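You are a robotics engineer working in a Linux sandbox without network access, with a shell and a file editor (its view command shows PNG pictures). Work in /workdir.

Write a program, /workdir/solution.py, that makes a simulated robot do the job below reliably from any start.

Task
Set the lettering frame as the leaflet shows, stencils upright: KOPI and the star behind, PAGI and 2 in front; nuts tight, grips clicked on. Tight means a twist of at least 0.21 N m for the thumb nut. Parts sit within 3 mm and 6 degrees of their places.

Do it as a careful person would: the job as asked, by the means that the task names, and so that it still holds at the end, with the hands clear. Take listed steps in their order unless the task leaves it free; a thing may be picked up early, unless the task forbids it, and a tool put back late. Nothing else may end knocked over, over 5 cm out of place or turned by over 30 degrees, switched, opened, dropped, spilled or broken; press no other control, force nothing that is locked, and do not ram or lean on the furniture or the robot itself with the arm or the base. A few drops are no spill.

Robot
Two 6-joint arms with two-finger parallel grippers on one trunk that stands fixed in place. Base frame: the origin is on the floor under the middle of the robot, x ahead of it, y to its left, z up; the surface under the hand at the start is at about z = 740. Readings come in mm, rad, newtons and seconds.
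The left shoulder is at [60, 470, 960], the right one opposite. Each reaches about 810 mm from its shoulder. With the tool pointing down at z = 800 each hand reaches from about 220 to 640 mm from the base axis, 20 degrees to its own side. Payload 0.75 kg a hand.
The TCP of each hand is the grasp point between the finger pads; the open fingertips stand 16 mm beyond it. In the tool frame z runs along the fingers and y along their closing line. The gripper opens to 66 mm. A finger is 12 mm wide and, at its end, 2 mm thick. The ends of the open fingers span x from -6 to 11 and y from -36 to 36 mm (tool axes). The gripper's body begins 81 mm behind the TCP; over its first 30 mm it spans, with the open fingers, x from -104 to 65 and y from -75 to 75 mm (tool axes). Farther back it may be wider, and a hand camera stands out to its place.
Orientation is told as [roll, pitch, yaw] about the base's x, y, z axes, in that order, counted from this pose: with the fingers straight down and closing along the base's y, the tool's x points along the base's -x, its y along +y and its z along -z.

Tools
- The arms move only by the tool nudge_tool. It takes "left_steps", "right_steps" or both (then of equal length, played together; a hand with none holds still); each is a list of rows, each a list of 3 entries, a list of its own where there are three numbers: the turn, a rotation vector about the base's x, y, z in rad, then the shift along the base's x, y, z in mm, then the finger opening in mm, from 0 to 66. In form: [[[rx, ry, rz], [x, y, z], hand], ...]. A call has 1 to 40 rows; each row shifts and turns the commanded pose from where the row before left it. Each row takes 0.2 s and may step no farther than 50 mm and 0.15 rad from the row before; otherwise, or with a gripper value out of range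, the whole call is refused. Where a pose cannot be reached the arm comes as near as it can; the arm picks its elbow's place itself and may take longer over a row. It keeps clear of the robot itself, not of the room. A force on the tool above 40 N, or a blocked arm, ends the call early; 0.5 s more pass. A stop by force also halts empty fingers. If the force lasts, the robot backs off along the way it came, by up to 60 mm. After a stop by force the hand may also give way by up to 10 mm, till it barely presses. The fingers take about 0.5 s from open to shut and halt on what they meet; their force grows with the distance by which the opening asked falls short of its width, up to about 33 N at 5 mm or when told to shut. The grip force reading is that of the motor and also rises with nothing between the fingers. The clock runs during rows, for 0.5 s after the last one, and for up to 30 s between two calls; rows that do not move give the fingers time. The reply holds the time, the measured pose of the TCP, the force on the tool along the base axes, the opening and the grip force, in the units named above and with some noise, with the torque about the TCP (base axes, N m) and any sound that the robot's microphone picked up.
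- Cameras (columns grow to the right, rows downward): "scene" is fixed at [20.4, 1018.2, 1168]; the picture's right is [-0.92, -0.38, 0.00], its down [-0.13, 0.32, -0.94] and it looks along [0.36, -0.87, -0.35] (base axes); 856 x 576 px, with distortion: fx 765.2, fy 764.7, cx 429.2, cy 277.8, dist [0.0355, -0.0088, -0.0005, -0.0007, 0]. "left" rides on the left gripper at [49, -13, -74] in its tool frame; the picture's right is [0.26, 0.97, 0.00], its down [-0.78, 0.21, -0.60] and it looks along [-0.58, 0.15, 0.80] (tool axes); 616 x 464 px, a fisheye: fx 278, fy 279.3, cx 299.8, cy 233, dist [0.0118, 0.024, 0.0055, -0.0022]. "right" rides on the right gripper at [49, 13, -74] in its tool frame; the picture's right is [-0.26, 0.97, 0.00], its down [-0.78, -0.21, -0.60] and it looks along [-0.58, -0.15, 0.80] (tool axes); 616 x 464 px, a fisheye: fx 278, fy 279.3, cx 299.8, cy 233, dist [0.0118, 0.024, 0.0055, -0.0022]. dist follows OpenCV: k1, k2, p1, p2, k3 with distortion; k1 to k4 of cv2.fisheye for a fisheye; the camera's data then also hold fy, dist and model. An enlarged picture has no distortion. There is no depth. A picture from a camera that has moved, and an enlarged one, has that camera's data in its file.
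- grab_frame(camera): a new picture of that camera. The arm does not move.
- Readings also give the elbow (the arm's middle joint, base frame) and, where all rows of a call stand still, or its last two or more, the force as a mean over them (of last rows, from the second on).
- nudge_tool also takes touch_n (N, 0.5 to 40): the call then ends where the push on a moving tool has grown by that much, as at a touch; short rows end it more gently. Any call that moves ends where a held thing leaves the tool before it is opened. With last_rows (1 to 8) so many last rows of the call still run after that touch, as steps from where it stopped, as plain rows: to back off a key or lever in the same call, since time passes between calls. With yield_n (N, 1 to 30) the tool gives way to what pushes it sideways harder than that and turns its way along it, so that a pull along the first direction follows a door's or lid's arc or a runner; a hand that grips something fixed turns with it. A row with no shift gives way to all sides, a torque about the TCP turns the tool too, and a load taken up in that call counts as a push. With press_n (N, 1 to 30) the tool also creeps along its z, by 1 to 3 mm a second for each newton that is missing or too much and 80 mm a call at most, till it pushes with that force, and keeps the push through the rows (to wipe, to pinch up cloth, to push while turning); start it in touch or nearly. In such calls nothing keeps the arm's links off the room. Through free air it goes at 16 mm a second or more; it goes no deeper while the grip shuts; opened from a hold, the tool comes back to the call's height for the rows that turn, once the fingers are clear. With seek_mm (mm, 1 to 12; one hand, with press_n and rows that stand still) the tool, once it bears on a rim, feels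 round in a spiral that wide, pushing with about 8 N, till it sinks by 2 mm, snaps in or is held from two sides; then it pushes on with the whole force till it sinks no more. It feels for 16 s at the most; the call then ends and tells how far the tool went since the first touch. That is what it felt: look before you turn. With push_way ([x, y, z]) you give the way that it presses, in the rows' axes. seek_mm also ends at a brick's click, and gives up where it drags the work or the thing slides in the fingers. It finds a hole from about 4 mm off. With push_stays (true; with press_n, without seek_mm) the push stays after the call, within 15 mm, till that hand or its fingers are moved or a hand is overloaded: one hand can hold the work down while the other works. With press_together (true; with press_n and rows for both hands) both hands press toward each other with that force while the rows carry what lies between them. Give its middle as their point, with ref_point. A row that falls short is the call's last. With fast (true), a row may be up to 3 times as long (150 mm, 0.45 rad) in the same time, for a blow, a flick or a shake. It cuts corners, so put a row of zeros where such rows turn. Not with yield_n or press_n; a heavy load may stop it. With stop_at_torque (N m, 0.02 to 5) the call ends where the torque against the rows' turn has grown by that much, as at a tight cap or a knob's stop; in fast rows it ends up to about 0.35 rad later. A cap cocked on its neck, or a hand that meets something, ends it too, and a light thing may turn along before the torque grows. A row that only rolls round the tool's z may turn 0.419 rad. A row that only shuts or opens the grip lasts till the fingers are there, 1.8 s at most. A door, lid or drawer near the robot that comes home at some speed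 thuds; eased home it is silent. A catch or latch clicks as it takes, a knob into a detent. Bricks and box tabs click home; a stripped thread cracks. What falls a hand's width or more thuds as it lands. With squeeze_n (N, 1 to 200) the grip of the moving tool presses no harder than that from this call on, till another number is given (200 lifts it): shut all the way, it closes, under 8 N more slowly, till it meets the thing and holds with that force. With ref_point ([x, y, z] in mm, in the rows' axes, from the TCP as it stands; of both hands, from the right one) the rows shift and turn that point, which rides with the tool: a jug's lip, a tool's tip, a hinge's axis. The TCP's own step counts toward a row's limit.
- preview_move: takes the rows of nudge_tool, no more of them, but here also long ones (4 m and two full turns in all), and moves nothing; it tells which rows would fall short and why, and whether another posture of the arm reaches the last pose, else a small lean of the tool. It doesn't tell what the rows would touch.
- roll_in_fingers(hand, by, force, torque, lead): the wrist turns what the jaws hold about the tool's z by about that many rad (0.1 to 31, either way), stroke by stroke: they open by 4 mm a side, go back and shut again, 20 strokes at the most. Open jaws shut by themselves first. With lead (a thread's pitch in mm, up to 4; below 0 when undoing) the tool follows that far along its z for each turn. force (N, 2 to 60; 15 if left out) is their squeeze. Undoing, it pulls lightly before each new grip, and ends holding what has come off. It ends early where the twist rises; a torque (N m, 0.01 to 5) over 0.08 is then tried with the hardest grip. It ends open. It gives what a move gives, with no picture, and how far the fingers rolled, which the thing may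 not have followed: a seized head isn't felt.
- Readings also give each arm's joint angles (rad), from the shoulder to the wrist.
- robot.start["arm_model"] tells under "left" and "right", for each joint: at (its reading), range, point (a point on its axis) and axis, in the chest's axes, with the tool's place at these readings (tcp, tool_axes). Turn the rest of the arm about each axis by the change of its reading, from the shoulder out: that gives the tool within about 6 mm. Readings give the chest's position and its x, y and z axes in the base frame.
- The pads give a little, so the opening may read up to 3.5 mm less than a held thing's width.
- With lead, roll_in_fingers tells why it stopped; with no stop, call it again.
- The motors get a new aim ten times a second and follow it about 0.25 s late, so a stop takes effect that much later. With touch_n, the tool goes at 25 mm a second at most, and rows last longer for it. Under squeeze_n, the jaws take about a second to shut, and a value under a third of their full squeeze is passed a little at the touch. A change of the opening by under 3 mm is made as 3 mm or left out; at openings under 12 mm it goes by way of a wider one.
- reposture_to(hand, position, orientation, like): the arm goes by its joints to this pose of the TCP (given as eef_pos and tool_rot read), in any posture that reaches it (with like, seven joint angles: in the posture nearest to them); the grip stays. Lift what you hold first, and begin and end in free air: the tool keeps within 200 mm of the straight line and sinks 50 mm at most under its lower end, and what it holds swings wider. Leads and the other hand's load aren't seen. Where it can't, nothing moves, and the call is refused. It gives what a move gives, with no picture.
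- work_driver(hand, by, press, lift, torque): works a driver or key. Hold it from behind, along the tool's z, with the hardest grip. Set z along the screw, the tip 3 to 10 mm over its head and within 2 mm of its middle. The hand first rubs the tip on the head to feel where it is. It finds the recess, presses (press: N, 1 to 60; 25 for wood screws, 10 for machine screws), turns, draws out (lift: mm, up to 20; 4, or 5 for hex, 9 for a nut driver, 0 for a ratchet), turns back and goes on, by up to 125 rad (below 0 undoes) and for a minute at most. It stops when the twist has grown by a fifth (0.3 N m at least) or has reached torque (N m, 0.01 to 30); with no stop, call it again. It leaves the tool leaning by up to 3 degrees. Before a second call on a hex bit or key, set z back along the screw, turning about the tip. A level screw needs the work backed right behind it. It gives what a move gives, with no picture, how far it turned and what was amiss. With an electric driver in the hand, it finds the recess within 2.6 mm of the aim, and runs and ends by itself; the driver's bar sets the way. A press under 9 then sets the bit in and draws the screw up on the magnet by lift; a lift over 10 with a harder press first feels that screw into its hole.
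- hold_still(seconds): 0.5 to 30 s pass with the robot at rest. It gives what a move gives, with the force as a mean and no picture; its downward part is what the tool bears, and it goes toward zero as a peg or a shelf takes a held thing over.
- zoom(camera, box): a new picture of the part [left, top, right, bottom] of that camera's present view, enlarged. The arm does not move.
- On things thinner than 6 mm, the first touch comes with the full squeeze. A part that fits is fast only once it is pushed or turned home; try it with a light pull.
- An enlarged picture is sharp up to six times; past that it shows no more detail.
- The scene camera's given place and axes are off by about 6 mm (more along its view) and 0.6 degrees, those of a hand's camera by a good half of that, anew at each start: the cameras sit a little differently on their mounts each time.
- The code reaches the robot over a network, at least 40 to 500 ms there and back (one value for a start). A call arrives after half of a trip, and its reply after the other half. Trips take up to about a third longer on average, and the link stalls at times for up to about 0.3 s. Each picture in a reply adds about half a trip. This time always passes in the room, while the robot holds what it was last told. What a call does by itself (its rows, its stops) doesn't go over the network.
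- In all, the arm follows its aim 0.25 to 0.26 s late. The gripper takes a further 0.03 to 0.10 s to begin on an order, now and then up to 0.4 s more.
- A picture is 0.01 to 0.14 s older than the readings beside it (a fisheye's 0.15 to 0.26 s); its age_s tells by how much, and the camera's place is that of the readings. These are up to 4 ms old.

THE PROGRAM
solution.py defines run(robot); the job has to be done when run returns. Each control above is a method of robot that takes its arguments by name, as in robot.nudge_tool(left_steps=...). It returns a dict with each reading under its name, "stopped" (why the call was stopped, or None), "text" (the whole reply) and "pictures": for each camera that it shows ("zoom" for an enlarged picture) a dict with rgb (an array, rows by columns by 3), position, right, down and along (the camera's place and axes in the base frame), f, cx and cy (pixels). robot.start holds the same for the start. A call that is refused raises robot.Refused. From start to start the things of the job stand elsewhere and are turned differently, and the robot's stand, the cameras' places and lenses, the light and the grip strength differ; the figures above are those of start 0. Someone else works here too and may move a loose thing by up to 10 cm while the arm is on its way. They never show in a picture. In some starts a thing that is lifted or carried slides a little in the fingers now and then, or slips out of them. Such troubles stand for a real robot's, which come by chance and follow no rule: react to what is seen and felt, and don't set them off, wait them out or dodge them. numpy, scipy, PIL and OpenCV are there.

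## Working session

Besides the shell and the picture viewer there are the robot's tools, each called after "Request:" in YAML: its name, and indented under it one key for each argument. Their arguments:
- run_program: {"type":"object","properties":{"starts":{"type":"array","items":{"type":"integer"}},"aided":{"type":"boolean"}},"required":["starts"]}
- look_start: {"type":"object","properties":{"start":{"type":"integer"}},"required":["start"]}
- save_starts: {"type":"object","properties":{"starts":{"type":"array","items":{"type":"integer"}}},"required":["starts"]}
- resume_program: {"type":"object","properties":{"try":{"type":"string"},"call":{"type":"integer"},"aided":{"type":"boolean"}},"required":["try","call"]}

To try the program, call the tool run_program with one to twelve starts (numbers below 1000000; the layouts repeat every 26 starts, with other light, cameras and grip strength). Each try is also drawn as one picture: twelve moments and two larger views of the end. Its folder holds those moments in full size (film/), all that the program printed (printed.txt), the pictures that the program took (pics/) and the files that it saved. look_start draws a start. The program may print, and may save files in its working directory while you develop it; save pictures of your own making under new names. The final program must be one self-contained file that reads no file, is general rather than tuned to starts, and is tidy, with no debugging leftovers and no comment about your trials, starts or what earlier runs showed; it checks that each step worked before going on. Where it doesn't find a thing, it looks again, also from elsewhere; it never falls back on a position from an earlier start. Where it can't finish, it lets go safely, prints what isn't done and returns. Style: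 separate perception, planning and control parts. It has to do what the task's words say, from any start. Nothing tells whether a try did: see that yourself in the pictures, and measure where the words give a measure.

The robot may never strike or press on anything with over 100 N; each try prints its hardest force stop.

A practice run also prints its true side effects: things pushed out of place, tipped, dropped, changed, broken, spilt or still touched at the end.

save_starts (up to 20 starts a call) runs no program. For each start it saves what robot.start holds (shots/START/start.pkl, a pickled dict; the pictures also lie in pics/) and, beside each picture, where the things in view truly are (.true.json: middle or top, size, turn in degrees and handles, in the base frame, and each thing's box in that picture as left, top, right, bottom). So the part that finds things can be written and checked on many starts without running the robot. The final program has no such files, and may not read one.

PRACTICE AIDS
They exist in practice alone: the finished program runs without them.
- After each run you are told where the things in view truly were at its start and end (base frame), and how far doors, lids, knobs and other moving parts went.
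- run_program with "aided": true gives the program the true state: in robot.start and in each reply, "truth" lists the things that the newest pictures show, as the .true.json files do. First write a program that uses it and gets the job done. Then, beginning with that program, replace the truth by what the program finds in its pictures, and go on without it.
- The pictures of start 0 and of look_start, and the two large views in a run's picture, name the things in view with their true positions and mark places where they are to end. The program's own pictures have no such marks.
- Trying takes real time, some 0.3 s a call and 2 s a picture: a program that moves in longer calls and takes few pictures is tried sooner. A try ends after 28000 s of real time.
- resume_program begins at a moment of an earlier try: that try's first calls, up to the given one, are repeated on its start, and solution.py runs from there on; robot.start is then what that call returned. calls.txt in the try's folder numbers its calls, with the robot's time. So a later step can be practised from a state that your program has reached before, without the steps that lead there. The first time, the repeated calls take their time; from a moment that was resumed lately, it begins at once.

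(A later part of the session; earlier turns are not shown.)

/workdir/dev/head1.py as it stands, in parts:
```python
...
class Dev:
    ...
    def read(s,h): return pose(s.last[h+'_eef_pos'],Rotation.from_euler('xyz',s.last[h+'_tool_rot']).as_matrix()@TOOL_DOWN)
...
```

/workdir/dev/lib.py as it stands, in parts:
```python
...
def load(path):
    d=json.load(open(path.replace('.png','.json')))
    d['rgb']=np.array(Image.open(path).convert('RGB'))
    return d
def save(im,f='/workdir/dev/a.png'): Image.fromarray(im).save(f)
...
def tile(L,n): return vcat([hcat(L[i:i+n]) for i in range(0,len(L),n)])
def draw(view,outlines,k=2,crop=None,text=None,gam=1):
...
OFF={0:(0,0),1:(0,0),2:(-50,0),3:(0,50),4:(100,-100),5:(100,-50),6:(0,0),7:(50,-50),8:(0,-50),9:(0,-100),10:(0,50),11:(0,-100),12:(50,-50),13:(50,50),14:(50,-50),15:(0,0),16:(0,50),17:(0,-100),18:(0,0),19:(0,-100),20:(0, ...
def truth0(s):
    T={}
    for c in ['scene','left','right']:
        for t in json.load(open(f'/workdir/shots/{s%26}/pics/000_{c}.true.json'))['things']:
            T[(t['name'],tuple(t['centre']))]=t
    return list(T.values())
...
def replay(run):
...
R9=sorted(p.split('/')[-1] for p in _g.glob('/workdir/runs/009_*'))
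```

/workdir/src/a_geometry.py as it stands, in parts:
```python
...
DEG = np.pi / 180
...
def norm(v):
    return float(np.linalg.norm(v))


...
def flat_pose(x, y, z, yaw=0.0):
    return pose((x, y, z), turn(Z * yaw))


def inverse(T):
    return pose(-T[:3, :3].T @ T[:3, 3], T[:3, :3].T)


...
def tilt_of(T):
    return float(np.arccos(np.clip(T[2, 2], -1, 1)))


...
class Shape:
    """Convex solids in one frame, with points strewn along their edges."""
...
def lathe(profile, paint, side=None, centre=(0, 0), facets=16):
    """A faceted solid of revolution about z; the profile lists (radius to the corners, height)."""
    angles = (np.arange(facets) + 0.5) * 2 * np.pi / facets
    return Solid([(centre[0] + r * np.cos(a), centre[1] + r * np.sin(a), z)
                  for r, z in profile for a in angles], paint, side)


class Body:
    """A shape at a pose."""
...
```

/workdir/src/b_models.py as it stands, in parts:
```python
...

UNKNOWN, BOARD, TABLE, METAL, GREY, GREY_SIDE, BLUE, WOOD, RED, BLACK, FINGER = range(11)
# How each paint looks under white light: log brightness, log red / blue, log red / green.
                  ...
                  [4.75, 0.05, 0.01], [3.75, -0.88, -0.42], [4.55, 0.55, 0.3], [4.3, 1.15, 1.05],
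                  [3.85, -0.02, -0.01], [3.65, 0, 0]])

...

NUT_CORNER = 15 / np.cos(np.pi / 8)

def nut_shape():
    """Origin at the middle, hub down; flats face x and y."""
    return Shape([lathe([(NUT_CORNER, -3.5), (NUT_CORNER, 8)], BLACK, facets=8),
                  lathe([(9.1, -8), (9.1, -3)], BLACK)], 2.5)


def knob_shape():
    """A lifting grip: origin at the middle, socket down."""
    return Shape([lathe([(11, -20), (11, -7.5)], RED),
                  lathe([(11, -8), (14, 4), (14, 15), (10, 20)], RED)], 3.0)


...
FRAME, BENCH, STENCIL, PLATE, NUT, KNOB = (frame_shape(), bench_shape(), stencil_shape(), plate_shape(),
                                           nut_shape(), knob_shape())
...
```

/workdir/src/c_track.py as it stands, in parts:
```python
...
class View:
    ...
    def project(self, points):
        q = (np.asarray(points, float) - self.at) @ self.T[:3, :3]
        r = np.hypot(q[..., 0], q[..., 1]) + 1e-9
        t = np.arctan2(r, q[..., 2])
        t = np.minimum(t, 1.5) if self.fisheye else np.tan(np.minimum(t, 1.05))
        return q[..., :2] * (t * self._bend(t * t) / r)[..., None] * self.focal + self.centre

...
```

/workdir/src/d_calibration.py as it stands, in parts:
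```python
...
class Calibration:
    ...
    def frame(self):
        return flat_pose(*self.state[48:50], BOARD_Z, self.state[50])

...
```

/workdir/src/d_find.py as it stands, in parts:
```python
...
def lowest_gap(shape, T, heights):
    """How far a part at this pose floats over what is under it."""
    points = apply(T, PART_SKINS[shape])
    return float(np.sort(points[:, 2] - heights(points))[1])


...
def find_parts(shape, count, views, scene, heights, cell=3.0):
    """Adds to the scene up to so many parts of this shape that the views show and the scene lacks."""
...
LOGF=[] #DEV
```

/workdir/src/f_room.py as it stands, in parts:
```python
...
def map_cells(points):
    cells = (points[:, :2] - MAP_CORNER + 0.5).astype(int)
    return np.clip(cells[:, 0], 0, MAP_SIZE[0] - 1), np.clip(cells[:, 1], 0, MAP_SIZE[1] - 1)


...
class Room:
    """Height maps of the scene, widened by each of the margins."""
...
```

```bash
cd /workdir && cat src/d_find.py src/d_sight.py
```

```text
# =====================================================================================
# Perception: finding things
# =====================================================================================

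def level_grid(xs, ys, z, cell):
    """Points on a level; rows run along x, columns along y."""
    x, y = np.meshgrid(np.arange(xs[0], xs[1] + 1e-6, cell), np.arange(ys[0], ys[1] + 1e-6, cell), indexing="ij")
    return np.dstack([x, y, np.full(x.shape, float(z))])


def seen_at(view, points, bodies=()):
    """How the picture looks at these points, and which of them it shows."""
    shown = view.visible(points.reshape(-1, 3), bodies).reshape(points.shape[:-1])
    return view.sample(view.looks, view.project(points)), shown


def detail(values, shown, reach):
    """The values less their local mean; zero where nothing is shown."""
    weight = shown.astype(np.float32)
    mean = cv2.GaussianBlur(values * weight[..., None], (0, 0), reach)
    return (values - mean / (cv2.GaussianBlur(weight, (0, 0), reach)[..., None] + 1e-3)) * weight[..., None]


def best_places(scores, count, apart):
    """Indices of the highest peaks; the last two axes are places."""
    scores, found = scores.copy(), []
    for _ in range(count):
        index = np.unravel_index(scores.argmax(), scores.shape)
        found.append((scores[index], index))
        i, j = index[-2:]
        scores[..., max(i - apart, 0):i + apart + 1, max(j - apart, 0):j + apart + 1] = -np.inf
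    return found


def flat_guesses(views, shape, level, xs, ys, yaws, count, cell=3.0, bodies=()):
    """Poses (x, y, yaw) at which a flat shape, seen from above on the board, best matches the pictures' hues."""
    grid = level_grid(xs, ys, level, cell)
    total, weight = np.zeros(grid.shape[:2] + (2,), np.float32), np.zeros(grid.shape[:2], np.float32)
    for view in views:
        looks, shown = seen_at(view, grid, bodies)
        total += np.clip(detail(looks[..., 1:], shown, 30 / cell), -0.5, 0.5)
        weight += shown
    hues = total / np.maximum(weight, 1)[..., None]
    half = cell * np.ceil(shape.radius / cell + 3)
    patch = level_grid((-half, half), (-half, half), 0, cell)
    scores = []
    for yaw in yaws:
        eye = Z * 1e4
        paint = cast([Body(shape, flat_pose(0, 0, 0, yaw))], eye, unit(patch.reshape(-1, 3) - eye))[1]
        model = LOOKS[np.where(paint == UNKNOWN, BOARD, paint), 1:].reshape(patch.shape[:2] + (2,))
        near = ndimage.binary_dilation((paint != UNKNOWN).reshape(patch.shape[:2]), iterations=int(15 / cell))
        model = np.clip(detail(model.astype(np.float32), near, 30 / cell), -0.5, 0.5)
        scores.append(sum(cv2.filter2D(hues[..., k], -1, model[..., k], borderType=cv2.BORDER_CONSTANT)
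                          for k in range(2)) / (model ** 2).sum())
    return [np.r_[grid[i, j, :2], yaws[k]] for _, (k, i, j) in best_places(np.array(scores), count, int(30 / cell))]


def colour_cast(view, scene):
    """How the light and the camera shift the looks in this view, judged by the board."""
    points = apply(scene.frame.T, level_grid(BOARD_X, BOARD_Y, 0, 12)).reshape(-1, 3)
    looks, shown = seen_at(view, points, scene.bodies)
    weights = 1 / np.linalg.norm(points[shown] - view.at, axis=1) ** 2
    if shown.sum() < 20:
        return np.zeros(3)
    return np.quantile(looks[shown], 0.5, axis=0, weights=weights, method="inverted_cdf") - LOOKS[BOARD]


def ramp(values, low, high):
    return np.clip((values - low) / (high - low), 0, 1)


def telltale(shape, looks, shown, cell):
    """For looks on a level grid: how surely each shows the colour that marks this kind of part."""
    light, red_blue, red_green = np.moveaxis(looks, -1, 0)
    if shape is KNOB:
        return ramp(red_green, 0.42, 0.7)
    if shape is STENCIL:
        return ramp(-red_blue, 0.35, 0.6)
    disc = cv2.getStructuringElement(cv2.MORPH_ELLIPSE, (2 * int(26 / cell) + 1,) * 2)
    around = cv2.morphologyEx(np.where(shown, light, 0).astype(np.float32), cv2.MORPH_CLOSE, disc)
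    return ramp(around - light, 0.15, 0.45) * ramp(np.abs(red_blue), 0.25, 0.12) * ramp(np.abs(red_green), 0.11, 0.05)


def hint_map(shape, views, scene, heights, cell=3.0):
    """Points just over the known surfaces, and how much the views tell of an unknown part at each."""
    grid = apply(scene.frame.T, level_grid((TABLE_EDGE - 25, BOARD_X[1] + 15), np.multiply(BOARD_Y, 1.04), 0, cell))
    grid[..., 2] = heights(grid.reshape(-1, 3)).reshape(grid.shape[:2]) + {STENCIL: 3.3, NUT: 10, KNOB: 14}[shape]
    total, weight = np.zeros(grid.shape[:2]), np.full(grid.shape[:2], 0.15)
    for view in views:
        rays = unit(grid - view.at).reshape(-1, 3)
        depth, paint, owner = cast(scene.bodies + view.hand, view.at, rays)
        pixels = view.project(grid)
        explained = (paint == FINGER) | (paint == RED) | (paint == BLACK) | (paint == BLUE)
        shown = view.inside(pixels) & ~ndimage.binary_dilation(explained.reshape(grid.shape[:2]), iterations=2)
        worth = shown * (rays[:, 2] ** 2).reshape(shown.shape) * ramp(np.linalg.norm(grid - view.at, axis=-1), 520, 250)
        total += worth * telltale(shape, view.sample(view.looks, pixels) - colour_cast(view, scene), shown, cell)
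        weight += worth
    return grid, total / weight


def axis_turns(rings, spins):
    """Rotations that tip z by each ring's angle toward so many headings, after each spin about z."""
    return [turn(Z * 2 * np.pi * k / count) @ turn(Y * tip * DEG) @ turn(Z * spin * DEG)
            for tip, count in rings for k in range(count) for spin in spins]


# The ways in which a part may lie, the usual ones first.
POSTURES = {
    STENCIL: [axis_turns([(0, 1)], range(0, 180, 15)),
              axis_turns([(20, 6), (180, 1)], range(0, 180, 22)) + axis_turns([(90, 16)], (0, 90))],
    NUT: [axis_turns([(0, 1), (180, 1)], (0, 15, 30)),
          axis_turns([(22, 8), (50, 12), (130, 12), (158, 8)], (0, 22.5)) + axis_turns([(90, 16)], (0,))],
    KNOB: [axis_turns([(0, 1), (180, 1), (55, 12), (83, 16), (110, 12)], (0,))],
    PLATE: [axis_turns([(0, 1)], (0,))]}


def nearest_views(views, point, scene, count):
    """The views that show the surroundings of a point best; newer ones count for more."""
    ring = point + 16 * np.array([X, Y, -X, -Y, Z])
    worth = [view.visible(ring, scene.fixtures, 12).mean() ** 2 / norm(point - view.at) for view in views]
    order = np.argsort(worth)[::-1][:count]
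    return [views[k] for k in order if worth[k] > 0.35 * worth[order[0]] and worth[k] > 0]


def lowest_gap(shape, T, heights):
    """How far a part at this pose floats over what is under it."""
    points = apply(T, PART_SKINS[shape])
    return float(np.sort(points[:, 2] - heights(points))[1])


def refine(body, views, scene, information, reaches=(6, 4, 2.5), prior=None):
    """Fits a body to the views; returns the share and number of its outline's points that agree."""
    outlines, _ = fit([(view, body) for view in views], [(body, body.T if prior is None else prior, information)],
                      scene.bodies, reaches, limit=250)
    body.outlines = outlines #DEV
    return agreement(outlines)


def search_pose(shape, seed, views, scene, heights):
    """The likeliest pose of a part near the seed, and its merit from 0 to 1."""
    shifts = np.array(list(itertools.product(np.arange(-10, 11, 2.5), np.arange(-10, 11, 2.5), (-4, 0, 4))))
    best, merit = None, 0
    for rotations in POSTURES[shape]:
        trials = []
        for rotation in rotations:
            body = Body(shape, pose(seed, rotation))
            body.T[2, 3] -= np.clip(lowest_gap(shape, body.T, heights), -8, 8)
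            outlines = [o for o in (Outline(view, body, scene.bodies, 50) for view in views) if len(o)]
            if outlines:
                scores = sum(edge_scores([o], o.view.project(apply(body.T, o.local) + shifts[:, None]), 3) * len(o)
                             for o in outlines) / (sum(map(len, outlines)) + 10)
                trials.append((scores.max(), moved(body.T, shifts[scores.argmax()])))
        for _, T in sorted(trials, key=lambda trial: -trial[0])[:6]:
            body = Body(shape, T)
            share, count = refine(body, views, scene, spread(6, 20 * DEG), (6, 5, 4, 2.5))
            floating = max(abs(lowest_gap(shape, body.T, heights)) - 1.5, 0)
            worth = fine_merit(body.outlines) * count / (count + 8) - min(0.05 * floating, 0.25)
            if worth > merit:
                best, merit = body, worth
        if merit > 0.7:
            break
    return best, merit


def fine_merit(outlines):
    misses = np.concatenate([np.where(o.found, o.misses(), 9) for o in outlines if len(o)] + [[9]])
    return float(np.exp(-0.5 * (misses / 0.9) ** 2).mean())


def find_parts(shape, count, views, scene, heights, cell=3.0):
    """Adds to the scene up to so many parts of this shape that the views show and the scene lacks."""
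    grid, hints = hint_map(shape, views, scene, heights, cell)
    hints = cv2.GaussianBlur(hints, (0, 0), (10 if shape is STENCIL else 7) / cell)
    found = []
    for _ in range(count + 4):
        seed = grid[np.unravel_index(hints.argmax(), hints.shape)]
        if len(found) == count or hints.max() < (0.03 if shape is STENCIL else 0.25):
            break
        near = nearest_views(views, seed, scene, 4)
        body, merit = search_pose(shape, seed, near, scene, heights)
        LOGF.append((shape,seed,hints.max(),merit,body,near)) #DEV
        hints[np.linalg.norm((grid - seed)[..., :2], axis=-1) < 16] = 0
        if merit > 0.4:
            found.append(body)
            scene.parts.append(body)
            hints[np.linalg.norm((grid - body.at)[..., :2], axis=-1) < 0.95 * shape.radius] = 0
    return found
LOGF=[] #DEV


# =====================================================================================
# Perception: the hands' cameras
# =====================================================================================

class Scene:
    """What is known of the things on the bench."""

    def __init__(self):
        self.frame, self.bench = Body(FRAME, np.eye(4), "frame"), Body(BENCH, np.eye(4), "bench")
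        self.parts = []

    def put_frame(self, T):
        self.frame.T = self.bench.T = T

    @property
    def fixtures(self):
        return [self.frame, self.bench]

    @property
    def bodies(self):
        return self.fixtures + self.parts


class Sight:
    """Turns the hands' pictures into views whose poses are known against the frame."""

    def __init__(self, calibration, scene):
        self.calibration, self.scene, self.found = calibration, scene, False

    def view(self, picture, hand, opening):
        view = View(picture)
        view.side, view.opening = hand, opening
        view.reading = view.told @ inverse(self.calibration.told_mounts[hand])
        self.predict(view)
        return view

    def predict(self, view):
        """Puts the view where the calibration expects it."""
        view.T, slopes = self.calibration.camera(view.side, view.reading)
        view.carried = hand_bodies(inverse(self.calibration.mount(view.side)), view.opening)
        return slopes

    def tool(self, view):
        return view.T @ inverse(self.calibration.mount(view.side))

    def find_frame(self, view):
        """Localises a view of a hand that is not yet calibrated; True if the frame was found."""
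        for x, y, yaw in flat_guesses([view], FRAME, BOARD_Z + FRAME_TOP, (250, 800), (-400, 600),
                                      np.arange(-30, 31, 5) * DEG, 3):
            if not self.found:
                self.calibration.state[48:] = x, y, yaw
                self.scene.put_frame(self.calibration.frame)
            if self.localise(view, self.scene.frame.T @ inverse(flat_pose(x, y, BOARD_Z, yaw))):
                self.found = True
                return True
        return False

    def localise(self, view, hint=np.eye(4)):
        """Fits a view to the frame and the bench and lets the calibration learn from it."""
        scene, calibration = self.scene, self.calibration
        slopes = self.predict(view)
        expected, doubt = view.T, calibration.doubt(slopes)
        information = np.linalg.inv(doubt)
        vague = np.sqrt((np.diag(doubt)[3:] + np.diag(doubt)[:3] / 250 ** 2).max())
        view.T = hint @ expected
        reaches, least_share, least_count = (4, 2.5), 0.55, 30
        if vague > 0.5 * DEG:
            angle = min(2.5 * vague, 8 * DEG)
            aim_view(view, scene.fixtures, scene.bodies, angle, np.linspace(-angle, angle, 5) / 2)
            reaches, least_share, least_count = (8, 5, 5, 4, 2.5), 0.65, 150 if vague > 2 * DEG else 60
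        outlines, (remaining,) = fit([(view, body) for body in scene.fixtures], [(view, expected, information)],
                                     scene.bodies, reaches)
        share, count = agreement(outlines)
        step = gap(view.T, expected)
        view.share, view.step, view.count, view.chi, view.outlines = share, step, count, step @ information @ step, outlines #DEV
        if share < least_share or count < least_count or step @ information @ step > 60:
            view.T = expected
            return False
        calibration.learn(slopes, step, remaining)
        view.T = calibration.frame @ inverse(scene.frame.T) @ view.T
        scene.put_frame(calibration.frame)
        return True

    def fit_mount(self, view):
        """Learns the camera's place on the hand from the outline of the empty fingers."""
        calibration, probe = self.calibration, copy.copy(view)
        probe.T = expected = calibration.mount(view.side)
        probe.carried, hand = [], hand_bodies(np.eye(4), view.opening)
        slopes = calibration.mount_slopes(view.side)
        doubt = calibration.doubt(slopes)
        reaches = (22, 14, 8, 4, 2.5) if np.trace(doubt[:3, :3]) > 4 else (5, 3, 2.5)
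        outlines, (remaining,) = fit([(probe, tip) for tip in hand[:2]], [(probe, expected, np.linalg.inv(doubt))],
                                     hand, reaches, behind=METAL)
        view.mshare=[agreement([outline])[0] for outline in outlines] #DEV
        if min(agreement([outline])[0] for outline in outlines) > 0.7:
            calibration.learn(slopes, gap(probe.T, expected), remaining)
```

```bash
cd /workdir && cat src/e_kinematics.py src/f_room.py src/h_arm.py
```

```text
# =====================================================================================
# Planning: kinematics
# =====================================================================================

TOOL_DOWN = np.diag([-1.0, 1.0, -1.0])


def tool_axes(yaw, tilt=0.0, lean=0.0):
    """Fingers down and closing along heading(yaw + 90 deg), then tilted about the closing line.

    A positive tilt swings the fingertips toward heading(yaw) and lowers the camera's side;
    lean then swings them sideways, toward heading(yaw + 90 deg).
    """
    return turn(Z * yaw) @ turn(X * lean) @ turn(-Y * tilt) @ TOOL_DOWN


def tool_angles(T):
    """Yaw, tilt and lean of a tool's pose."""
    yaw, lean, tilt = Rotation.from_matrix(T[:3, :3] @ TOOL_DOWN).as_euler("ZXY")
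    return np.array([yaw, -tilt, lean])


class Kinematics:
    """One arm's chain: waist, shoulder, elbow and a roll-pitch-roll wrist."""

    def __init__(self, model, chest):
        used = [i for i, (low, high) in enumerate(model["range"]) if high > low]
        self.used = used
        self.rest = np.array(model["at"])[used]
        self.limits = np.array(model["range"])[used]
        self.points = np.array(model["point"])[used] + chest
        self.axes = unit(np.array(model["axis"])[used])
        u, _, v = np.linalg.svd(np.array(model["tool_axes"]).T)
        self.rest_tool = pose(np.array(model["tcp"]) + chest, u @ v)
        self.shoulder, elbow, wrist = self.points[1], self.points[2], self.points[4]
        self.upper, self.fore = norm(elbow - self.shoulder), norm(wrist - elbow)
        self.wrist_in_tool = apply(inverse(self.rest_tool), wrist)
        rise = np.arccos((elbow - self.shoulder)[2] / self.upper)
        self.shoulder_zero = rise - self.rest[1]
        self.elbow_zero = np.arccos((wrist - elbow)[2] / self.fore) - rise - self.rest[2]
        self.waist_zero = np.arctan2(*(wrist - self.shoulder)[1::-1]) - self.axes[0, 2] * self.rest[0]

    def forward(self, q):
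        """The tool's pose, and the Jacobian of its shift and turn."""
        T, axes, points = np.eye(4), [], []
        for axis, point, angle in zip(self.axes, self.points, np.asarray(q) - self.rest):
            axes.append(T[:3, :3] @ axis)
            points.append(apply(T, point))
            T = T @ swung(np.eye(4), point, axis * angle)
        T = T @ self.rest_tool
        return T, np.c_[np.cross(axes, T[:3, 3] - np.array(points)), axes].T

    def azimuth(self, T):
        return float(np.arctan2(*(apply(T, self.wrist_in_tool) - self.shoulder)[1::-1]))

    def spare_reach(self, T, errors):
        """How much farther out, level, the wrist could go from this pose, given the joints' errors."""
        offset = apply(T, self.wrist_in_tool) - self.shoulder
        lowest = self.limits[1, 1] + errors[1] + self.shoulder_zero
        bend = self.limits[2, 0] + errors[2] + self.elbow_zero
        longest = norm((self.upper + self.fore * np.cos(bend), self.fore * np.sin(bend)))
        drop = self.upper * np.cos(lowest) - offset[2]
        if drop > -self.fore * np.cos(lowest + bend):
            farthest = self.upper * np.sin(lowest) + np.sqrt(max(self.fore ** 2 - drop ** 2, 0))
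        else:
            farthest = np.sqrt(max(longest ** 2 - offset[2] ** 2, 0))
        return farthest - norm(offset[:2])

    def solve(self, T):
        """Joint angles, elbow up and wrist bent down, for a pose within reach."""
        offset = apply(T, self.wrist_in_tool) - self.shoulder
        azimuth, span = np.arctan2(offset[1], offset[0]), norm(offset)
        bend = np.arccos(np.clip((span ** 2 - self.upper ** 2 - self.fore ** 2) / (2 * self.upper * self.fore), -1, 1))
        rise = np.arccos(offset[2] / span) - np.arctan2(self.fore * np.sin(bend), self.upper + self.fore * np.cos(bend))
        across = heading(azimuth + np.pi / 2)
        forearm = heading(azimuth) * np.sin(rise + bend) + Z * np.cos(rise + bend)
        hinge = np.cross(forearm, T[:3, 2])
        pitch = np.arctan2(norm(hinge), forearm @ T[:3, 2])
        hand = np.sign(self.axes[0, 2])
        twist = np.arctan2(np.cross(across, hinge) @ forearm, across @ hinge)
        roll = np.arctan2(np.cross(hinge, T[:3, 1]) @ T[:3, 2], hinge @ T[:3, 1])
        return np.array([hand * wrap(azimuth - self.waist_zero), rise - self.shoulder_zero, bend - self.elbow_zero,
                         hand * twist, pitch, hand * roll])

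    def spare_turn(self, T):
        """The least room that the wrist's joints have left, its stretched pose counting as a limit."""
        q = self.solve(T)
        return min(1.75 - abs(q[3]), self.limits[4, 1] - q[4], q[4] - 0.2, self.limits[5, 1] - abs(q[5]))


# =====================================================================================
# Planning: free room and routes
# =====================================================================================

MARGINS = (1, 2, 4, 6, 9, 12)
MAP_CORNER, MAP_SIZE = np.array([100.0, -700.0]), (850, 1500)


def skin(solids, spacing):
    """Points strewn over the faces of solids."""
    points = []
    for solid in solids:
        for a, b, c in solid.corners[ConvexHull(solid.corners).simplices]:
            count = int(max(norm(a - b), norm(b - c), norm(c - a)) / spacing) + 1
            points += [(a * i + b * j + c * (count - i - j)) / count
                       for i in range(count + 1) for j in range(count + 1 - i)]
    points = np.array(points)
    return points[np.unique(np.round(points / (0.7 * spacing)), axis=0, return_index=True)[1]]


TIP_SKIN = np.r_[skin(FINGERTIPS[1].solids, 4), FINGERTIPS[1].corners]
ROOT_SKIN = np.r_[skin(FINGER_ROOTS[1].solids, 12), FINGER_ROOTS[1].corners]
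BLOCK_SKIN = np.vstack([skin(HAND_BLOCKS, 14)] + [block.corners for block in HAND_BLOCKS])
PART_SKINS = {shape: np.r_[skin(shape.solids, 6), shape.corners] for shape in (STENCIL, PLATE, NUT, KNOB)}


def hand_skin(opening):
    """Points on the fingertips, and on the rest of the hand."""
    tips, roots = (np.vstack([(points + Y * opening / 2) * (1, s, 1) for s in (1, -1)])
                   for points in (TIP_SKIN, ROOT_SKIN))
    return tips, np.r_[roots, BLOCK_SKIN]


def map_cells(points):
    cells = (points[:, :2] - MAP_CORNER + 0.5).astype(int)
    return np.clip(cells[:, 0], 0, MAP_SIZE[0] - 1), np.clip(cells[:, 1], 0, MAP_SIZE[1] - 1)


def raise_map(heights, body):
    """Enters a body's upper surface in a height map of 1 mm cells."""
    for solid in body.shape.solids:
        rows, columns = map_cells(apply(body.T, solid.corners))
        x, y = np.ogrid[rows.min():rows.max() + 1, columns.min():columns.max() + 1]
        top, bottom = np.full((x.size, y.size), np.inf, np.float32), np.float32(-np.inf)
        for a, b, c, d in (solid.planes @ inverse(body.T)):
            level = -(a * (x + MAP_CORNER[0]) + b * (y + MAP_CORNER[1]) + d).astype(np.float32)
            if c > -1e-4:
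                top = np.minimum(top, level / np.float32(max(c, 1e-4)))
            else:
                bottom = np.maximum(bottom, level / np.float32(c))
        heights[x, y] = np.maximum(heights[x, y], np.where(top > np.maximum(bottom, 600), top, 0))


class Room:
    """Height maps of the scene, widened by each of the margins."""

    def __init__(self, scene, without=()):
        self.heights = np.full(MAP_SIZE, TABLE_Z, np.float32)
        for body in scene.bodies + [Body(STAND, np.eye(4)), Body(SURROUNDS, scene.frame.T)]:
            if body not in without:
                raise_map(self.heights, body)
        self.widened = [cv2.dilate(self.heights, cv2.getStructuringElement(cv2.MORPH_ELLIPSE, (2 * m + 1,) * 2))
                        for m in MARGINS]

    def depth(self, points, level):
        """How far the points reach under the map of this level of margin."""
        return float((self.widened[level][map_cells(points)] - points[:, 2]).max())

    def margin(self, tool, opening):
        """The side room that the fingertips have, where the rest of the hand has somewhat more; 0 if none."""
        tips, rest = (apply(tool, points) for points in hand_skin(opening))
        found = 0
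        for level in range(len(MARGINS) - 2):
            if self.depth(tips, level) > 0.5 or self.depth(rest, level + 2) > -MARGINS[level + 1]:
                break
            found = MARGINS[level]
        return found

    def rise(self, tool, points, headroom):
        """How far a tool has to go up to give its points this headroom and the widest margin."""
        return max(self.depth(apply(tool, points), -1) + headroom, 0)


class Reach:
    """What one arm can reach, by its calibration."""

    def __init__(self, calibration, side):
        self.side, self.chain = side, calibration.chains[side]
        self.to_arm = inverse(calibration.foot(side))
        stretched = self.chain.forward(np.array([0.6, 1.0, 0.7, 0, 1, 0]))[1]
        self.errors = calibration.joint_errors(side, stretched)

    def spare(self, tool):
        return self.chain.spare_reach(self.to_arm @ tool, self.errors)

    def strain(self, tool, least=4.0):
        """0 for an easy pose, more toward the arm's limits, infinite beyond them."""
        spare = self.spare(tool)
        if spare < least or spare > 380:
            return np.inf
        wrist = self.chain.spare_turn(self.to_arm @ tool)
        return np.inf if wrist < 0.08 else max(1 - spare / 45, 0) + max(1 - wrist / 0.4, 0)


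def route(chain, room, start, end, points, headroom=14):
    """Poses from start to end that keep the tool's points over everything on the way."""
    first, last = tool_angles(start), tool_angles(end)
    for angles, T in ((first, start), (last, end)):
        angles[0] = chain.azimuth(T) + wrap(angles[0] - chain.azimuth(T))
    wrists = [apply(T, chain.wrist_in_tool) for T in (start, end)]
    poses = []
    for share in np.linspace(0, 1, int(max(norm(wrists[1] - wrists[0]) / 15, norm(last - first) / 0.08)) + 2):
        axes = tool_axes(*(first + share * (last - first)))
        position = wrists[0] + share * (wrists[1] - wrists[0]) - axes @ chain.wrist_in_tool
        poses.append(pose((*position[:2], start[2, 3] + share * (end[2, 3] - start[2, 3])), axes))
    heights = np.array([T[2, 3] + room.rise(T, points, headroom) for T in poses])
    steps = np.abs(np.subtract.outer(*[np.arange(len(poses))] * 2))
    for T, height in zip(poses, (heights - 10 * np.maximum(steps - 1, 0)).max(1)):
        T[2, 3] = height
    return poses + [end]


def lookout(reach, room, mount, point, distance, direction, yaw=None):
    """A pose from which the hand's camera sees the point beside the fingers, looking about this way."""
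    ray = unit(mount[:3, :3] @ (0, -0.4, 1))
    azimuth = np.arctan2(*(point - reach.chain.shoulder)[1::-1])
    points = np.vstack(hand_skin(66))
    best, least = None, np.inf
    for heading_angle, tilt in itertools.product(azimuth + np.arange(-90, 91, 15) * DEG, np.arange(-30, 46, 7.5) * DEG):
        axes = tool_axes(heading_angle, tilt)
        tool = pose(point - axes @ (mount[:3, 3] + ray * distance), axes)
        cost = 3 * norm(axes @ ray - unit(direction)) + 0.3 * abs(wrap(heading_angle - (azimuth if yaw is None else yaw)))
        if cost < least:
            cost += reach.strain(tool, 15)
        if cost < least and not room.rise(tool, points, 15):
            best, least = tool, cost
    return best


# =====================================================================================
# Control: the arms
# =====================================================================================

OPEN = 66.0


class Link:
    """The calls to the robot, and its newest readings."""

    def __init__(self, robot):
        self.robot, self.readings = robot, robot.start

    def call(self, name, **arguments):
        self.readings = getattr(self.robot, name)(**arguments)
        return self.readings

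    def pose(self, side):
        angles = Rotation.from_euler("xyz", self.readings[side + "_tool_rot"])
        return pose(self.readings[side + "_eef_pos"], angles.as_matrix() @ TOOL_DOWN)


def paced(poses, shift, angle):
    """Poses along a path, evenly spaced and no farther apart than this, easing in and out."""
    steps = [gap(b, a) for a, b in zip(poses, poses[1:])]
    marks = np.r_[0, np.cumsum([max(norm(s[:3]) / shift, norm(s[3:]) / angle, 1e-6) for s in steps])]
    count = int(marks[-1]) + 1
    weights = np.r_[0.5, np.ones(count - 1), 0.5] if count > 2 else np.ones(count)
    spaced = []
    for mark in np.cumsum(weights) / weights.sum() * marks[-1]:
        k = min(np.searchsorted(marks, mark), len(steps)) - 1
        spaced.append(moved(poses[k], steps[k] * min((mark - marks[k]) / (marks[k + 1] - marks[k]), 1)))
    return spaced


class Arm:
    """Moves one hand to true poses; its joints are soft, so it aims past them by what it trails."""

    def __init__(self, link, calibration, side):
        self.link, self.calibration, self.side = link, calibration, side
        self.aim, self.trail = link.pose(side), np.zeros(6)
        self.grip = OPEN

    @property
    def reading(self):
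        return self.link.pose(self.side)

    @property
    def tool(self):
        return self.calibration.tool(self.side, self.reading)

    @property
    def opening(self):
        return self.link.readings[self.side + "_opening"]

    @property
    def force(self):
        return np.array(self.link.readings[self.side + "_contact_force"])

    def send(self, aims, grips=None, **options):
        """Plays the aims as rows; returns why the robot stopped early, or None."""
        grips = [self.grip] * len(aims) if grips is None else grips
        for first in range(0, len(aims), 40):
            rows = []
            for aim, grip in zip(aims[first:first + 40], grips[first:first + 40]):
                step = gap(aim, self.aim)
                rows.append([step[3:].tolist(), step[:3].tolist(), float(grip)])
                self.aim, self.grip = aim, grip
            stopped = self.link.call("nudge_tool", **{self.side + "_steps": rows}, **options)["stopped"]
            if stopped:
                self.aim = moved(self.reading, self.trail)
                return stopped
        return None

    def aim_for(self, tool):
        return moved(self.calibration.reading(self.side, tool), self.trail)

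    def follow(self, tools, grip=None, speed=42, rest=1, **options):
        """Goes through the poses in free air."""
        aims = paced([self.aim] + [self.aim_for(tool) for tool in tools], speed, 0.14 * speed / 42)
        aims += aims[-1:] * rest
        stopped = self.send(aims, None if grip is None else [grip] * len(aims), **options)
        if not stopped:
            self.trail += 0.4 * (gap(self.aim, self.reading) - self.trail)
        return stopped
```

```bash
cd /workdir && cat dev/lib.py dev/head2.py dev/exp2.py dev/mk.sh dev/t4.py; ls runs; ls runs/009_start28 runs/009_start28/* | head -80
```

```text
import sys,glob,json,pickle,time
from PIL import Image
for f in sorted(glob.glob('/workdir/src/*.py')):
    exec(compile(open(f).read(),f,'exec'))
np.set_printoptions(precision=2,suppress=True,linewidth=170)
def load(path):
    d=json.load(open(path.replace('.png','.json')))
    d['rgb']=np.array(Image.open(path).convert('RGB'))
    return d
def save(im,f='/workdir/dev/a.png'): Image.fromarray(im).save(f)
def hcat(L):
    h=max(a.shape[0] for a in L);return np.hstack([np.pad(a,((0,h-a.shape[0]),(0,0),(0,0))) for a in L])
def vcat(L):
    w=max(a.shape[1] for a in L);return np.vstack([np.pad(a,((0,0),(0,w-a.shape[1]),(0,0))) for a in L])
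def tile(L,n): return vcat([hcat(L[i:i+n]) for i in range(0,len(L),n)])
def draw(view,outlines,k=2,crop=None,text=None,gam=1):
    im=cv2.resize(view.rgb,None,fx=k,fy=k,interpolation=cv2.INTER_CUBIC)
    if gam!=1: im=(255*(im/255.)**gam).astype(np.uint8)
    for o in outlines:
        if o.view is not view or not len(o): continue
        for p,f,m in zip(o.pixels(),o.found,o.misses()):
            q=(p+.5)*k-.5
            cv2.circle(im,(int(q[0]*16),int(q[1]*16)),16,(0,255,0) if f and abs(m)<1.3 else (255,0,255) if f else (255,255,0),-1,cv2.LINE_AA,4)
    if crop: im=np.ascontiguousarray(im[int(max(0,crop[1])*k):int(crop[3]*k),int(max(0,crop[0])*k):int(crop[2]*k)])
    if text: cv2.putText(im,text,(3,14),0,.5,(255,255,0))
    return im
def mount(h):
    s=1 if h=='right' else -1
    R=np.array([[-.26*s,.97,0],[-.78,-.21*s,-.6],[-.58,-.15*s,.8]]).T
    u,_,v=np.linalg.svd(R);return pose((49,13*s,-74),u@v)
DOWN0=np.diag([-1.,1,-1])
def toolpose(r,h): return pose(r[h+'_eef_pos'],Rotation.from_euler('xyz',r[h+'_tool_rot']).as_matrix()@DOWN0)
OFF={0:(0,0),1:(0,0),2:(-50,0),3:(0,50),4:(100,-100),5:(100,-50),6:(0,0),7:(50,-50),8:(0,-50),9:(0,-100),10:(0,50),11:(0,-100),12:(50,-50),13:(50,50),14:(50,-50),15:(0,0),16:(0,50),17:(0,-100),18:(0,0),19:(0,-100),20:(0,50),21:(0,0),22:(0,0),23:(0,0),24:(50,-50),25:(50,50)}
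def truth0(s):
    T={}
    for c in ['scene','left','right']:
        for t in json.load(open(f'/workdir/shots/{s%26}/pics/000_{c}.true.json'))['things']:
            T[(t['name'],tuple(t['centre']))]=t
    return list(T.values())
def scene0(s,F=(501,160)):
    ox,oy=OFF[s%26]
    T=flat_pose(F[0]+ox,F[1]+oy,752)
    B=[Body(FRAME,T,'frame'),Body(BENCH,T.copy(),'bench'),Body(PLATE,flat_pose(471+ox,485+oy,765,np.pi/2),'plate')]
    B+=[Body(STENCIL,flat_pose(*t['centre'],np.radians(t['yaw']+90)),t['name']) for t in truth0(s) if 'stencil' in t['name']]
    return B
def rig0(st):
    ch={h:Kinematics(st['arm_model'][h],np.array(st['chest position'])) for h in HANDS}
    M={h:inverse(toolpose(st,h))@View(st['pictures'][h]).told for h in HANDS}
    cal=Calibration(ch,M);sc=Scene();return cal,sc,Sight(cal,sc)
def replay(run):
    L=pickle.load(open(f'runs/{run}/log.pkl','rb'));st=L[0]['start'];cal,sc,si=rig0(st)
    v=si.view(st['pictures']['left'],'left',66);si.fit_mount(v);assert si.find_frame(v)
    si.fit_mount(si.view(st['pictures']['right'],'right',66));V=[]
    for e in L[1:]:
        if 'pic' not in e: continue
        v=si.view(e['pic'],e['h'],e['opening']);si.fit_mount(v);ok=si.find_frame(v) if e['first'] else si.localise(v)
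        v.ok=ok;v.rel=inverse(sc.frame.T)@v.T;V.append(v)
    for v in V:
        if v.ok: v.T=sc.frame.T@v.rel
        else: si.predict(v)
    return cal,sc,si,V
import glob as _g
R9=sorted(p.split('/')[-1] for p in _g.glob('/workdir/runs/009_*'))


import pickle
LOG=[]
class Dev:
    def __init__(s,robot):
        s.robot=robot;st=robot.start;s.link=Link(robot)
        ch={h:Kinematics(st['arm_model'][h],np.array(st['chest position'])) for h in HANDS}
        M={h:inverse(s.link.pose(h))@View(st['pictures'][h]).told for h in HANDS}
        s.cal=Calibration(ch,M);s.scene=Scene();s.sight=Sight(s.cal,s.scene)
        s.arms={h:Arm(s.link,s.cal,h) for h in HANDS}
        LOG.append(dict(start={k:v for k,v in st.items()}))
        v=s.sight.view(st['pictures']['left'],'left',66);s.sight.fit_mount(v);assert s.sight.find_frame(v)
        s.sight.fit_mount(s.sight.view(st['pictures']['right'],'right',66))
        s.room=Room(s.scene)
    def go(s,h,T,grip=None,headroom=50):
        a=s.arms[h];r=a.follow(route(s.cal.chains[h],s.room,a.tool,T,np.vstack(hand_skin(66)),headroom),grip)
        if r: print('stopped',r)
    def pic(s,h,tag=None,first=False):
        p=s.robot.grab_frame(camera=h)['pictures'][h];o=s.arms[h].opening
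        v=s.sight.view(p,h,o);s.sight.fit_mount(v);ok=s.sight.find_frame(v) if first else s.sight.localise(v)
        LOG.append(dict(h=h,pic=p,opening=o,tag=tag,first=first,T=inverse(s.scene.frame.T)@v.T,ok=ok))
        return v,ok
    def look(s,h,xy,d,direction=(0,0,-1),yaw=None,first=False,grip=None):
        T=lookout(Reach(s.cal,h),s.room,s.cal.mount(h),apply(s.scene.frame.T,(*xy,8)),d,direction,yaw)
        if T is None: print('no lookout',h,xy);return
        s.go(h,T,grip);v,ok=s.pic(h,xy,first)
        if not ok: print('not localised',h,xy,round(v.share,2),v.count,round(v.chi))
    def home(s,h): s.go(h,pose((300,420 if h=='left' else -420,960),tool_axes(0)))
    def save(s): pickle.dump(LOG,open('log.pkl','wb'))
def run(robot):
    x=Dev(robot)
    x.home('right')
    x.look('left',(0,0),230,(.5,-.3,-1));x.look('left',(-170,-40),220,yaw=0);x.look('left',(-30,60),170,(.8,-.8,-1))
    x.look('left',(-170,130),220,yaw=0);x.look('left',(-170,300),220,yaw=0);x.look('left',(0,320),240,yaw=0)
    x.home('left')
    x.look('right',(-40,-60),250,(.4,.5,-1),first=True);x.look('right',(-170,-120),220,yaw=0);x.look('right',(-50,-120),170,(.8,.8,-1))
    x.look('right',(-150,-320),200,yaw=0);x.look('right',(-30,-320),200,yaw=0);x.look('right',(70,-320),200,yaw=0)
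    x.home('right')
    x.save()
cd /workdir; cat src/*.py dev/head2.py $1 > solution.py; python3 -c "exec(open('solution.py').read())"
exec(open('/workdir/dev/lib.py').read())
NAME={NUT:'nut',KNOB:'grip',STENCIL:'stencil'}
res={};ims=[]
for run in [R9[int(a)] for a in sys.argv[1:]]:
    cal,sc,si,V=replay(run);room=Room(sc);t=time.time();s=int(run.split('start')[1]);ox,oy=OFF[s%26]
    F=flat_pose(501+ox,160+oy,752)@inverse(sc.frame.T)
    H=lambda P: np.minimum(room.heights[map_cells(P)],765)
    LOGF.clear();print(run)
    for k,n in ((STENCIL,12),(KNOB,2),(NUT,4)): find_parts(k,n,V,sc,H);print(round(time.time()-t,1),end=' ')
    print(' stencil merits',[round(l[3],2) for l in LOGF if l[0] is STENCIL],[round(l[2],2) for l in LOGF if l[0] is STENCIL][-3:])
    for k,seed,h,m,b,near in LOGF:
        if b is None: continue
        T=F@b.T;tr=[x for x in truth0(s) if NAME[k] in x['name']];x=min(tr,key=lambda x:norm(T[:3,3]-x['centre']))
        if k is not STENCIL:
            print('  ',NAME[k],round(h,2),round(m,2),len(near),T[:3,3].round(1),(T[:3,3]-x['centre']).round(1),'tilt',round(tilt_of(T)/DEG),x['tilt'],'axis',round(np.arctan2(T[1,2],T[0,2])/DEG),x['yaw'],'gap',round(lowest_gap(k,b.T,H),1))
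            if k is NUT and x['tilt']>5:
              for v in near[:3]:
                c=v.project(b.at);ims.append(draw(v,b.outlines,3,(c[0]-32,c[1]-32,c[0]+32,c[1]+32),f'{s} {m:.2f}',.6))
        elif norm(T[:3,3]-x['centre'])>1.5 and norm(T[:3,3]-x['centre'])<30: print('  st',m,(T[:3,3]-x['centre']).round(1),tilt_of(T)/DEG)
    res[run]=[(NAME[b.shape],b.T) for b in sc.parts];pickle.dump(res[run],open(f'dev/parts_{run}.pkl','wb'))
save(tile(ims,9),f'dev/{"ab"[int(sys.argv[1])>0]}.png')
003_start0
004_start0
005_start4
006_start1
007_start26
007_start4
007_start7
008_start0
008_start7
009_start28
009_start30
009_start36
009_start39
009_start45
009_start46
009_start47
009_start50
runs/009_start28/calls.txt
runs/009_start28/film.png
runs/009_start28/log.pkl
runs/009_start28/printed.txt
runs/009_start28/solution.py

runs/009_start28:
calls.txt
film
film.png
log.pkl
pics
printed.txt
solution.py

runs/009_start28/film:
00_0s.png
01_6s.png
02_6s.png
03_12s.png
04_18s.png
05_26s.png
06_26s.png
07_34s.png
08_40s.png
09_46s.png
10_46s.png
11_46s.png

runs/009_start28/pics:
000_left.json
000_left.png
000_right.json
000_right.png
000_scene.json
000_scene.png
004_left.json
004_left.png
006_left.json
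006_left.png
009_left.json
009_left.png
011_left.json
011_left.png
014_left.json
014_left.png
016_left.json
016_left.png
020_right.json
020_right.png
022_right.json
022_right.png
025_right.json
025_right.png
027_right.json
027_right.png
030_right.json
030_right.png
032_right.json
032_right.png
```

View /workdir/start0/pics/000_scene.png

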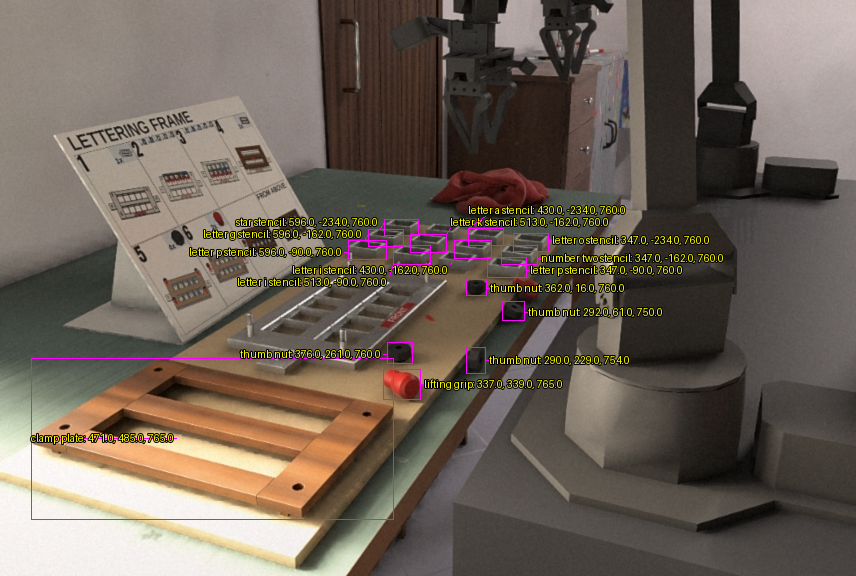

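View /workdir/dev/a.png

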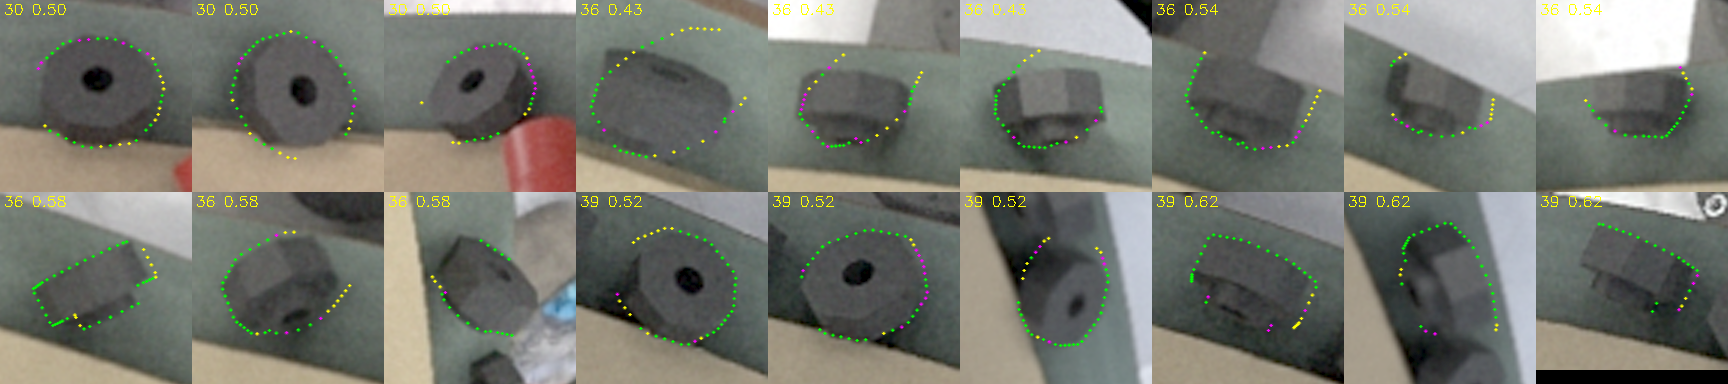

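```bash
cd /workdir && python3 - <<'E'
import re
s=open('src/b_models.py').read()
s=s.replace("UNKNOWN, BOARD, TABLE, METAL, GREY, GREY_SIDE, BLUE, WOOD, RED, BLACK, FINGER = range(11)","UNKNOWN, BOARD, TABLE, METAL, GREY, GREY_SIDE, BLUE, WOOD, RED, BLACK, FINGER, BORE = range(12)")
s=s.replace("[3.85, -0.02, -0.01], [3.65, 0, 0]])","[3.85, -0.02, -0.01], [3.65, 0, 0], [3.1, -0.02, -0.01]])")
a=s.index("NUT_CORNER =");b=s.index("def knob_shape")
s=s[:a]+'''def nut_shape(rc=15, zb=-3.5, rh=9.1, rb=3.6): #DEV
    """Origin at the middle, hub down; flats face x and y."""
    return Shape([lathe([(rc, zb), (rc, 8)], BLACK, facets=8),
                  lathe([(rh, -8), (rh, -3)], BLACK), lathe([(rb, -8.1), (rb, 8.1)], BORE, facets=8)], 2.5)


'''+s[b:]
open('src/b_models.py','w').write(s)
E
cat > dev/t5.py <<'E'
exec(open('/workdir/dev/lib.py').read())
ims=[];D=[]
for run in R9:
    cal,sc,si,V=replay(run);room=Room(sc);s=int(run.split('start')[1]);ox,oy=OFF[s%26]
    F=flat_pose(501+ox,160+oy,752)@inverse(sc.frame.T)
    H=lambda P: np.minimum(room.heights[map_cells(P)],765)
    for n,T in pickle.load(open(f'dev/parts_{run}.pkl','rb')):
        if n=='grip': sc.parts.append(Body(KNOB,T))
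    LOGF.clear();print(run);t=time.time()
    find_parts(NUT,4,V,sc,H);print(round(time.time()-t,1))
    for k,seed,h,m,b,near in LOGF:
        if b is None: continue
        T=F@b.T;tr=[x for x in truth0(s) if 'nut' in x['name']];x=min(tr,key=lambda x:norm(T[:3,3]-x['centre']))
        print('  ',round(h,2),round(m,2),len(near),T[:3,3].round(1),(T[:3,3]-x['centre']).round(1),'tilt',round(tilt_of(T)/DEG),x['tilt'],'axis',round(np.arctan2(T[1,2],T[0,2])/DEG),x['yaw'],'gap',round(lowest_gap(k,b.T,H),1))
        for v in near[:2]:
            c=v.project(b.at);ims.append(draw(v,b.outlines,3,(c[0]-32,c[1]-32,c[0]+32,c[1]+32),f'{s} {m:.2f}',.6))
save(tile(ims,10),'dev/a.png')
E
python3 dev/t5.py
```

```text
009_start28
1.8
   0.83 0.82 4 [321.1 195.8 760.8] [ 0.1 -0.2  0.8] tilt 1 0 axis -149 5.0 gap 0.6
   0.8 0.79 3 [311.7 318.7 761. ] [-0.3 -0.3  1. ] tilt 4 0 axis 30 1.0 gap 0.4
   0.76 0.83 4 [302.   98.6 761. ] [-0.  -0.4  1. ] tilt 3 0 axis 94 -73.0 gap 0.6
   0.73 0.12 1 [194.9  12.1 762.5] [-89.1 -28.9   2.5] tilt 50 0 axis -60 135.0 gap -0.4
   0.69 0.8 4 [283.8  40.7 761.1] [-0.2 -0.3  1.1] tilt 4 0 axis 67 135.0 gap 0.5
009_start30
2.3
   0.82 0.81 4 [439.1  99.9 760.5] [ 0.1 -0.1  0.5] tilt 4 0 axis 68 -29.0 gap -0.2
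   0.8 0.63 4 [393.7 159.  754.5] [-1.3  0.   3.5] tilt 162 23 axis 22 111.0 gap -1.5
   0.72 0.73 3 [458.2 252.5 760.5] [0.2 0.5 0.5] tilt 2 0 axis 50 -100.0 gap 0.2
   0.69 0.72 4 [436.  -53.4 760.7] [-0.  -0.4  0.7] tilt 3 0 axis 98 84.0 gap 0.2
009_start36
4.9
   0.79 0.76 3 [289.1  67.8 754.2] [ 0.1 -0.2  0.2] tilt 88 90 axis -177 93.0 gap -0.2
   0.77 0.56 4 [278.2 304.8 750.3] [-3.8 -0.2 -3.7] tilt 36 90 axis -179 -89.0 gap -1.5
   0.76 0.66 4 [358.8 263.6 760.3] [-0.2 -0.4  0.3] tilt 2 0 axis -5 107.0 gap -0.1
   0.72 0.75 4 [288.1 233.2 754.4] [ 0.1 -0.8  0.4] tilt 93 90 axis -138 -47.0 gap -0.1
009_start39
3.2
   0.82 0.71 4 [342.4 232.4 750.6] [-0.6 -0.6  0.6] tilt 23 21 axis 180 -103.0 gap -0.1
   0.8 0.73 3 [358.1  70.9 760.8] [ 0.1 -0.1  0.8] tilt 3 0 axis 105 -64.0 gap 0.4
   0.77 0.73 3 [339.1 189.1 753.8] [ 0.1  0.1 -0.2] tilt 91 90 axis 173 83.0 gap -0.5
   0.67 0.7 4 [420.7 270.3 760.4] [-0.3 -0.7  0.4] tilt 5 0 axis 74 -118.0 gap -0.3
009_start45
2.8
   0.82 0.73 4 [368.8  14.4 760.6] [-0.2 -0.6  0.6] tilt 1 0 axis 35 84.0 gap 0.5
   0.78 0.81 2 [ 296.5 -100.6  753.1] [0.5 0.4 0.1] tilt 57 57 axis -175 -136.0 gap -0.6
   0.77 0.14 1 [229.5 -51.1 756.5] [-66.5  49.9   3.5] tilt 131 57 axis 89 -136.0 gap 0.7
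   0.76 0.81 3 [307.3 180.1 760.3] [0.3 0.1 0.3] tilt 5 0 axis -140 162.0 gap -0.0
   0.68 0.04 1 [238.   24.8 759.7] [-131.     9.8   -0.3] tilt 128 0 axis -122 84.0 gap 2.9
   0.66 0.77 2 [381.8 195.4 761. ] [-0.2 -0.6  1. ] tilt 6 0 axis 48 93.0 gap 0.1
009_start46
5.8
   0.82 0.7 4 [345.2 149.1 760.7] [0.2 0.1 0.7] tilt 6 0 axis 75 107.0 gap -0.2
   0.8 0.73 4 [290.8 319.8 752.5] [ 0.8 -0.2 -1.5] tilt 89 90 axis -153 -63.0 gap -1.5
   0.8 0.56 4 [338.5  31.6 760.9] [-0.5  0.6  0.9] tilt 16 0 axis -60 170.0 gap -1.3
   0.72 0.53 4 [294.  266.3 755.6] [-3.   0.3  2.6] tilt 129 50 axis -6 -175.0 gap -0.8
009_start47
3.6
   0.81 0.76 4 [306.7 151.4 760.9] [-0.3 -0.6  0.9] tilt 6 0 axis 89 -2.0 gap -0.0
   0.81 0.71 3 [329.5 -35.5 760.5] [-0.5 -0.5  0.5] tilt 5 0 axis -9 156.0 gap -0.3
   0.8 0.77 3 [290.6  39.5 749.8] [-0.4  0.5  1.8] tilt 2 0 axis 6 69.0 gap 1.5
   0.73 0.76 3 [288.7 104.1 754.3] [-0.3  0.1  0.3] tilt 90 90 axis 175 -94.0 gap -0.2
009_start50
3.8
   0.82 0.83 3 [344.6 -37.2 752.2] [ 0.6 -0.2  1.2] tilt 39 38 axis -180 27.0 gap -0.3
   0.75 0.71 4 [415.9  -5.9 760.5] [-0.1  0.1  0.5] tilt 2 0 axis -55 17.0 gap 0.2
   0.73 0.19 1 [300.2  -2.1 756.9] [-43.8  34.9   5.9] tilt 132 38 axis 151 27.0 gap 0.4
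   0.67 0.57 4 [342.8 279.1 752.1] [-1.2  0.1 -0.9] tilt 56 58 axis 140 39.0 gap -2.3
   0.62 0.56 2 [341.5  82.4 749.6] [-0.5 -0.6 -0.4] tilt 22 20 axis 150 146.0 gap -2.0
```

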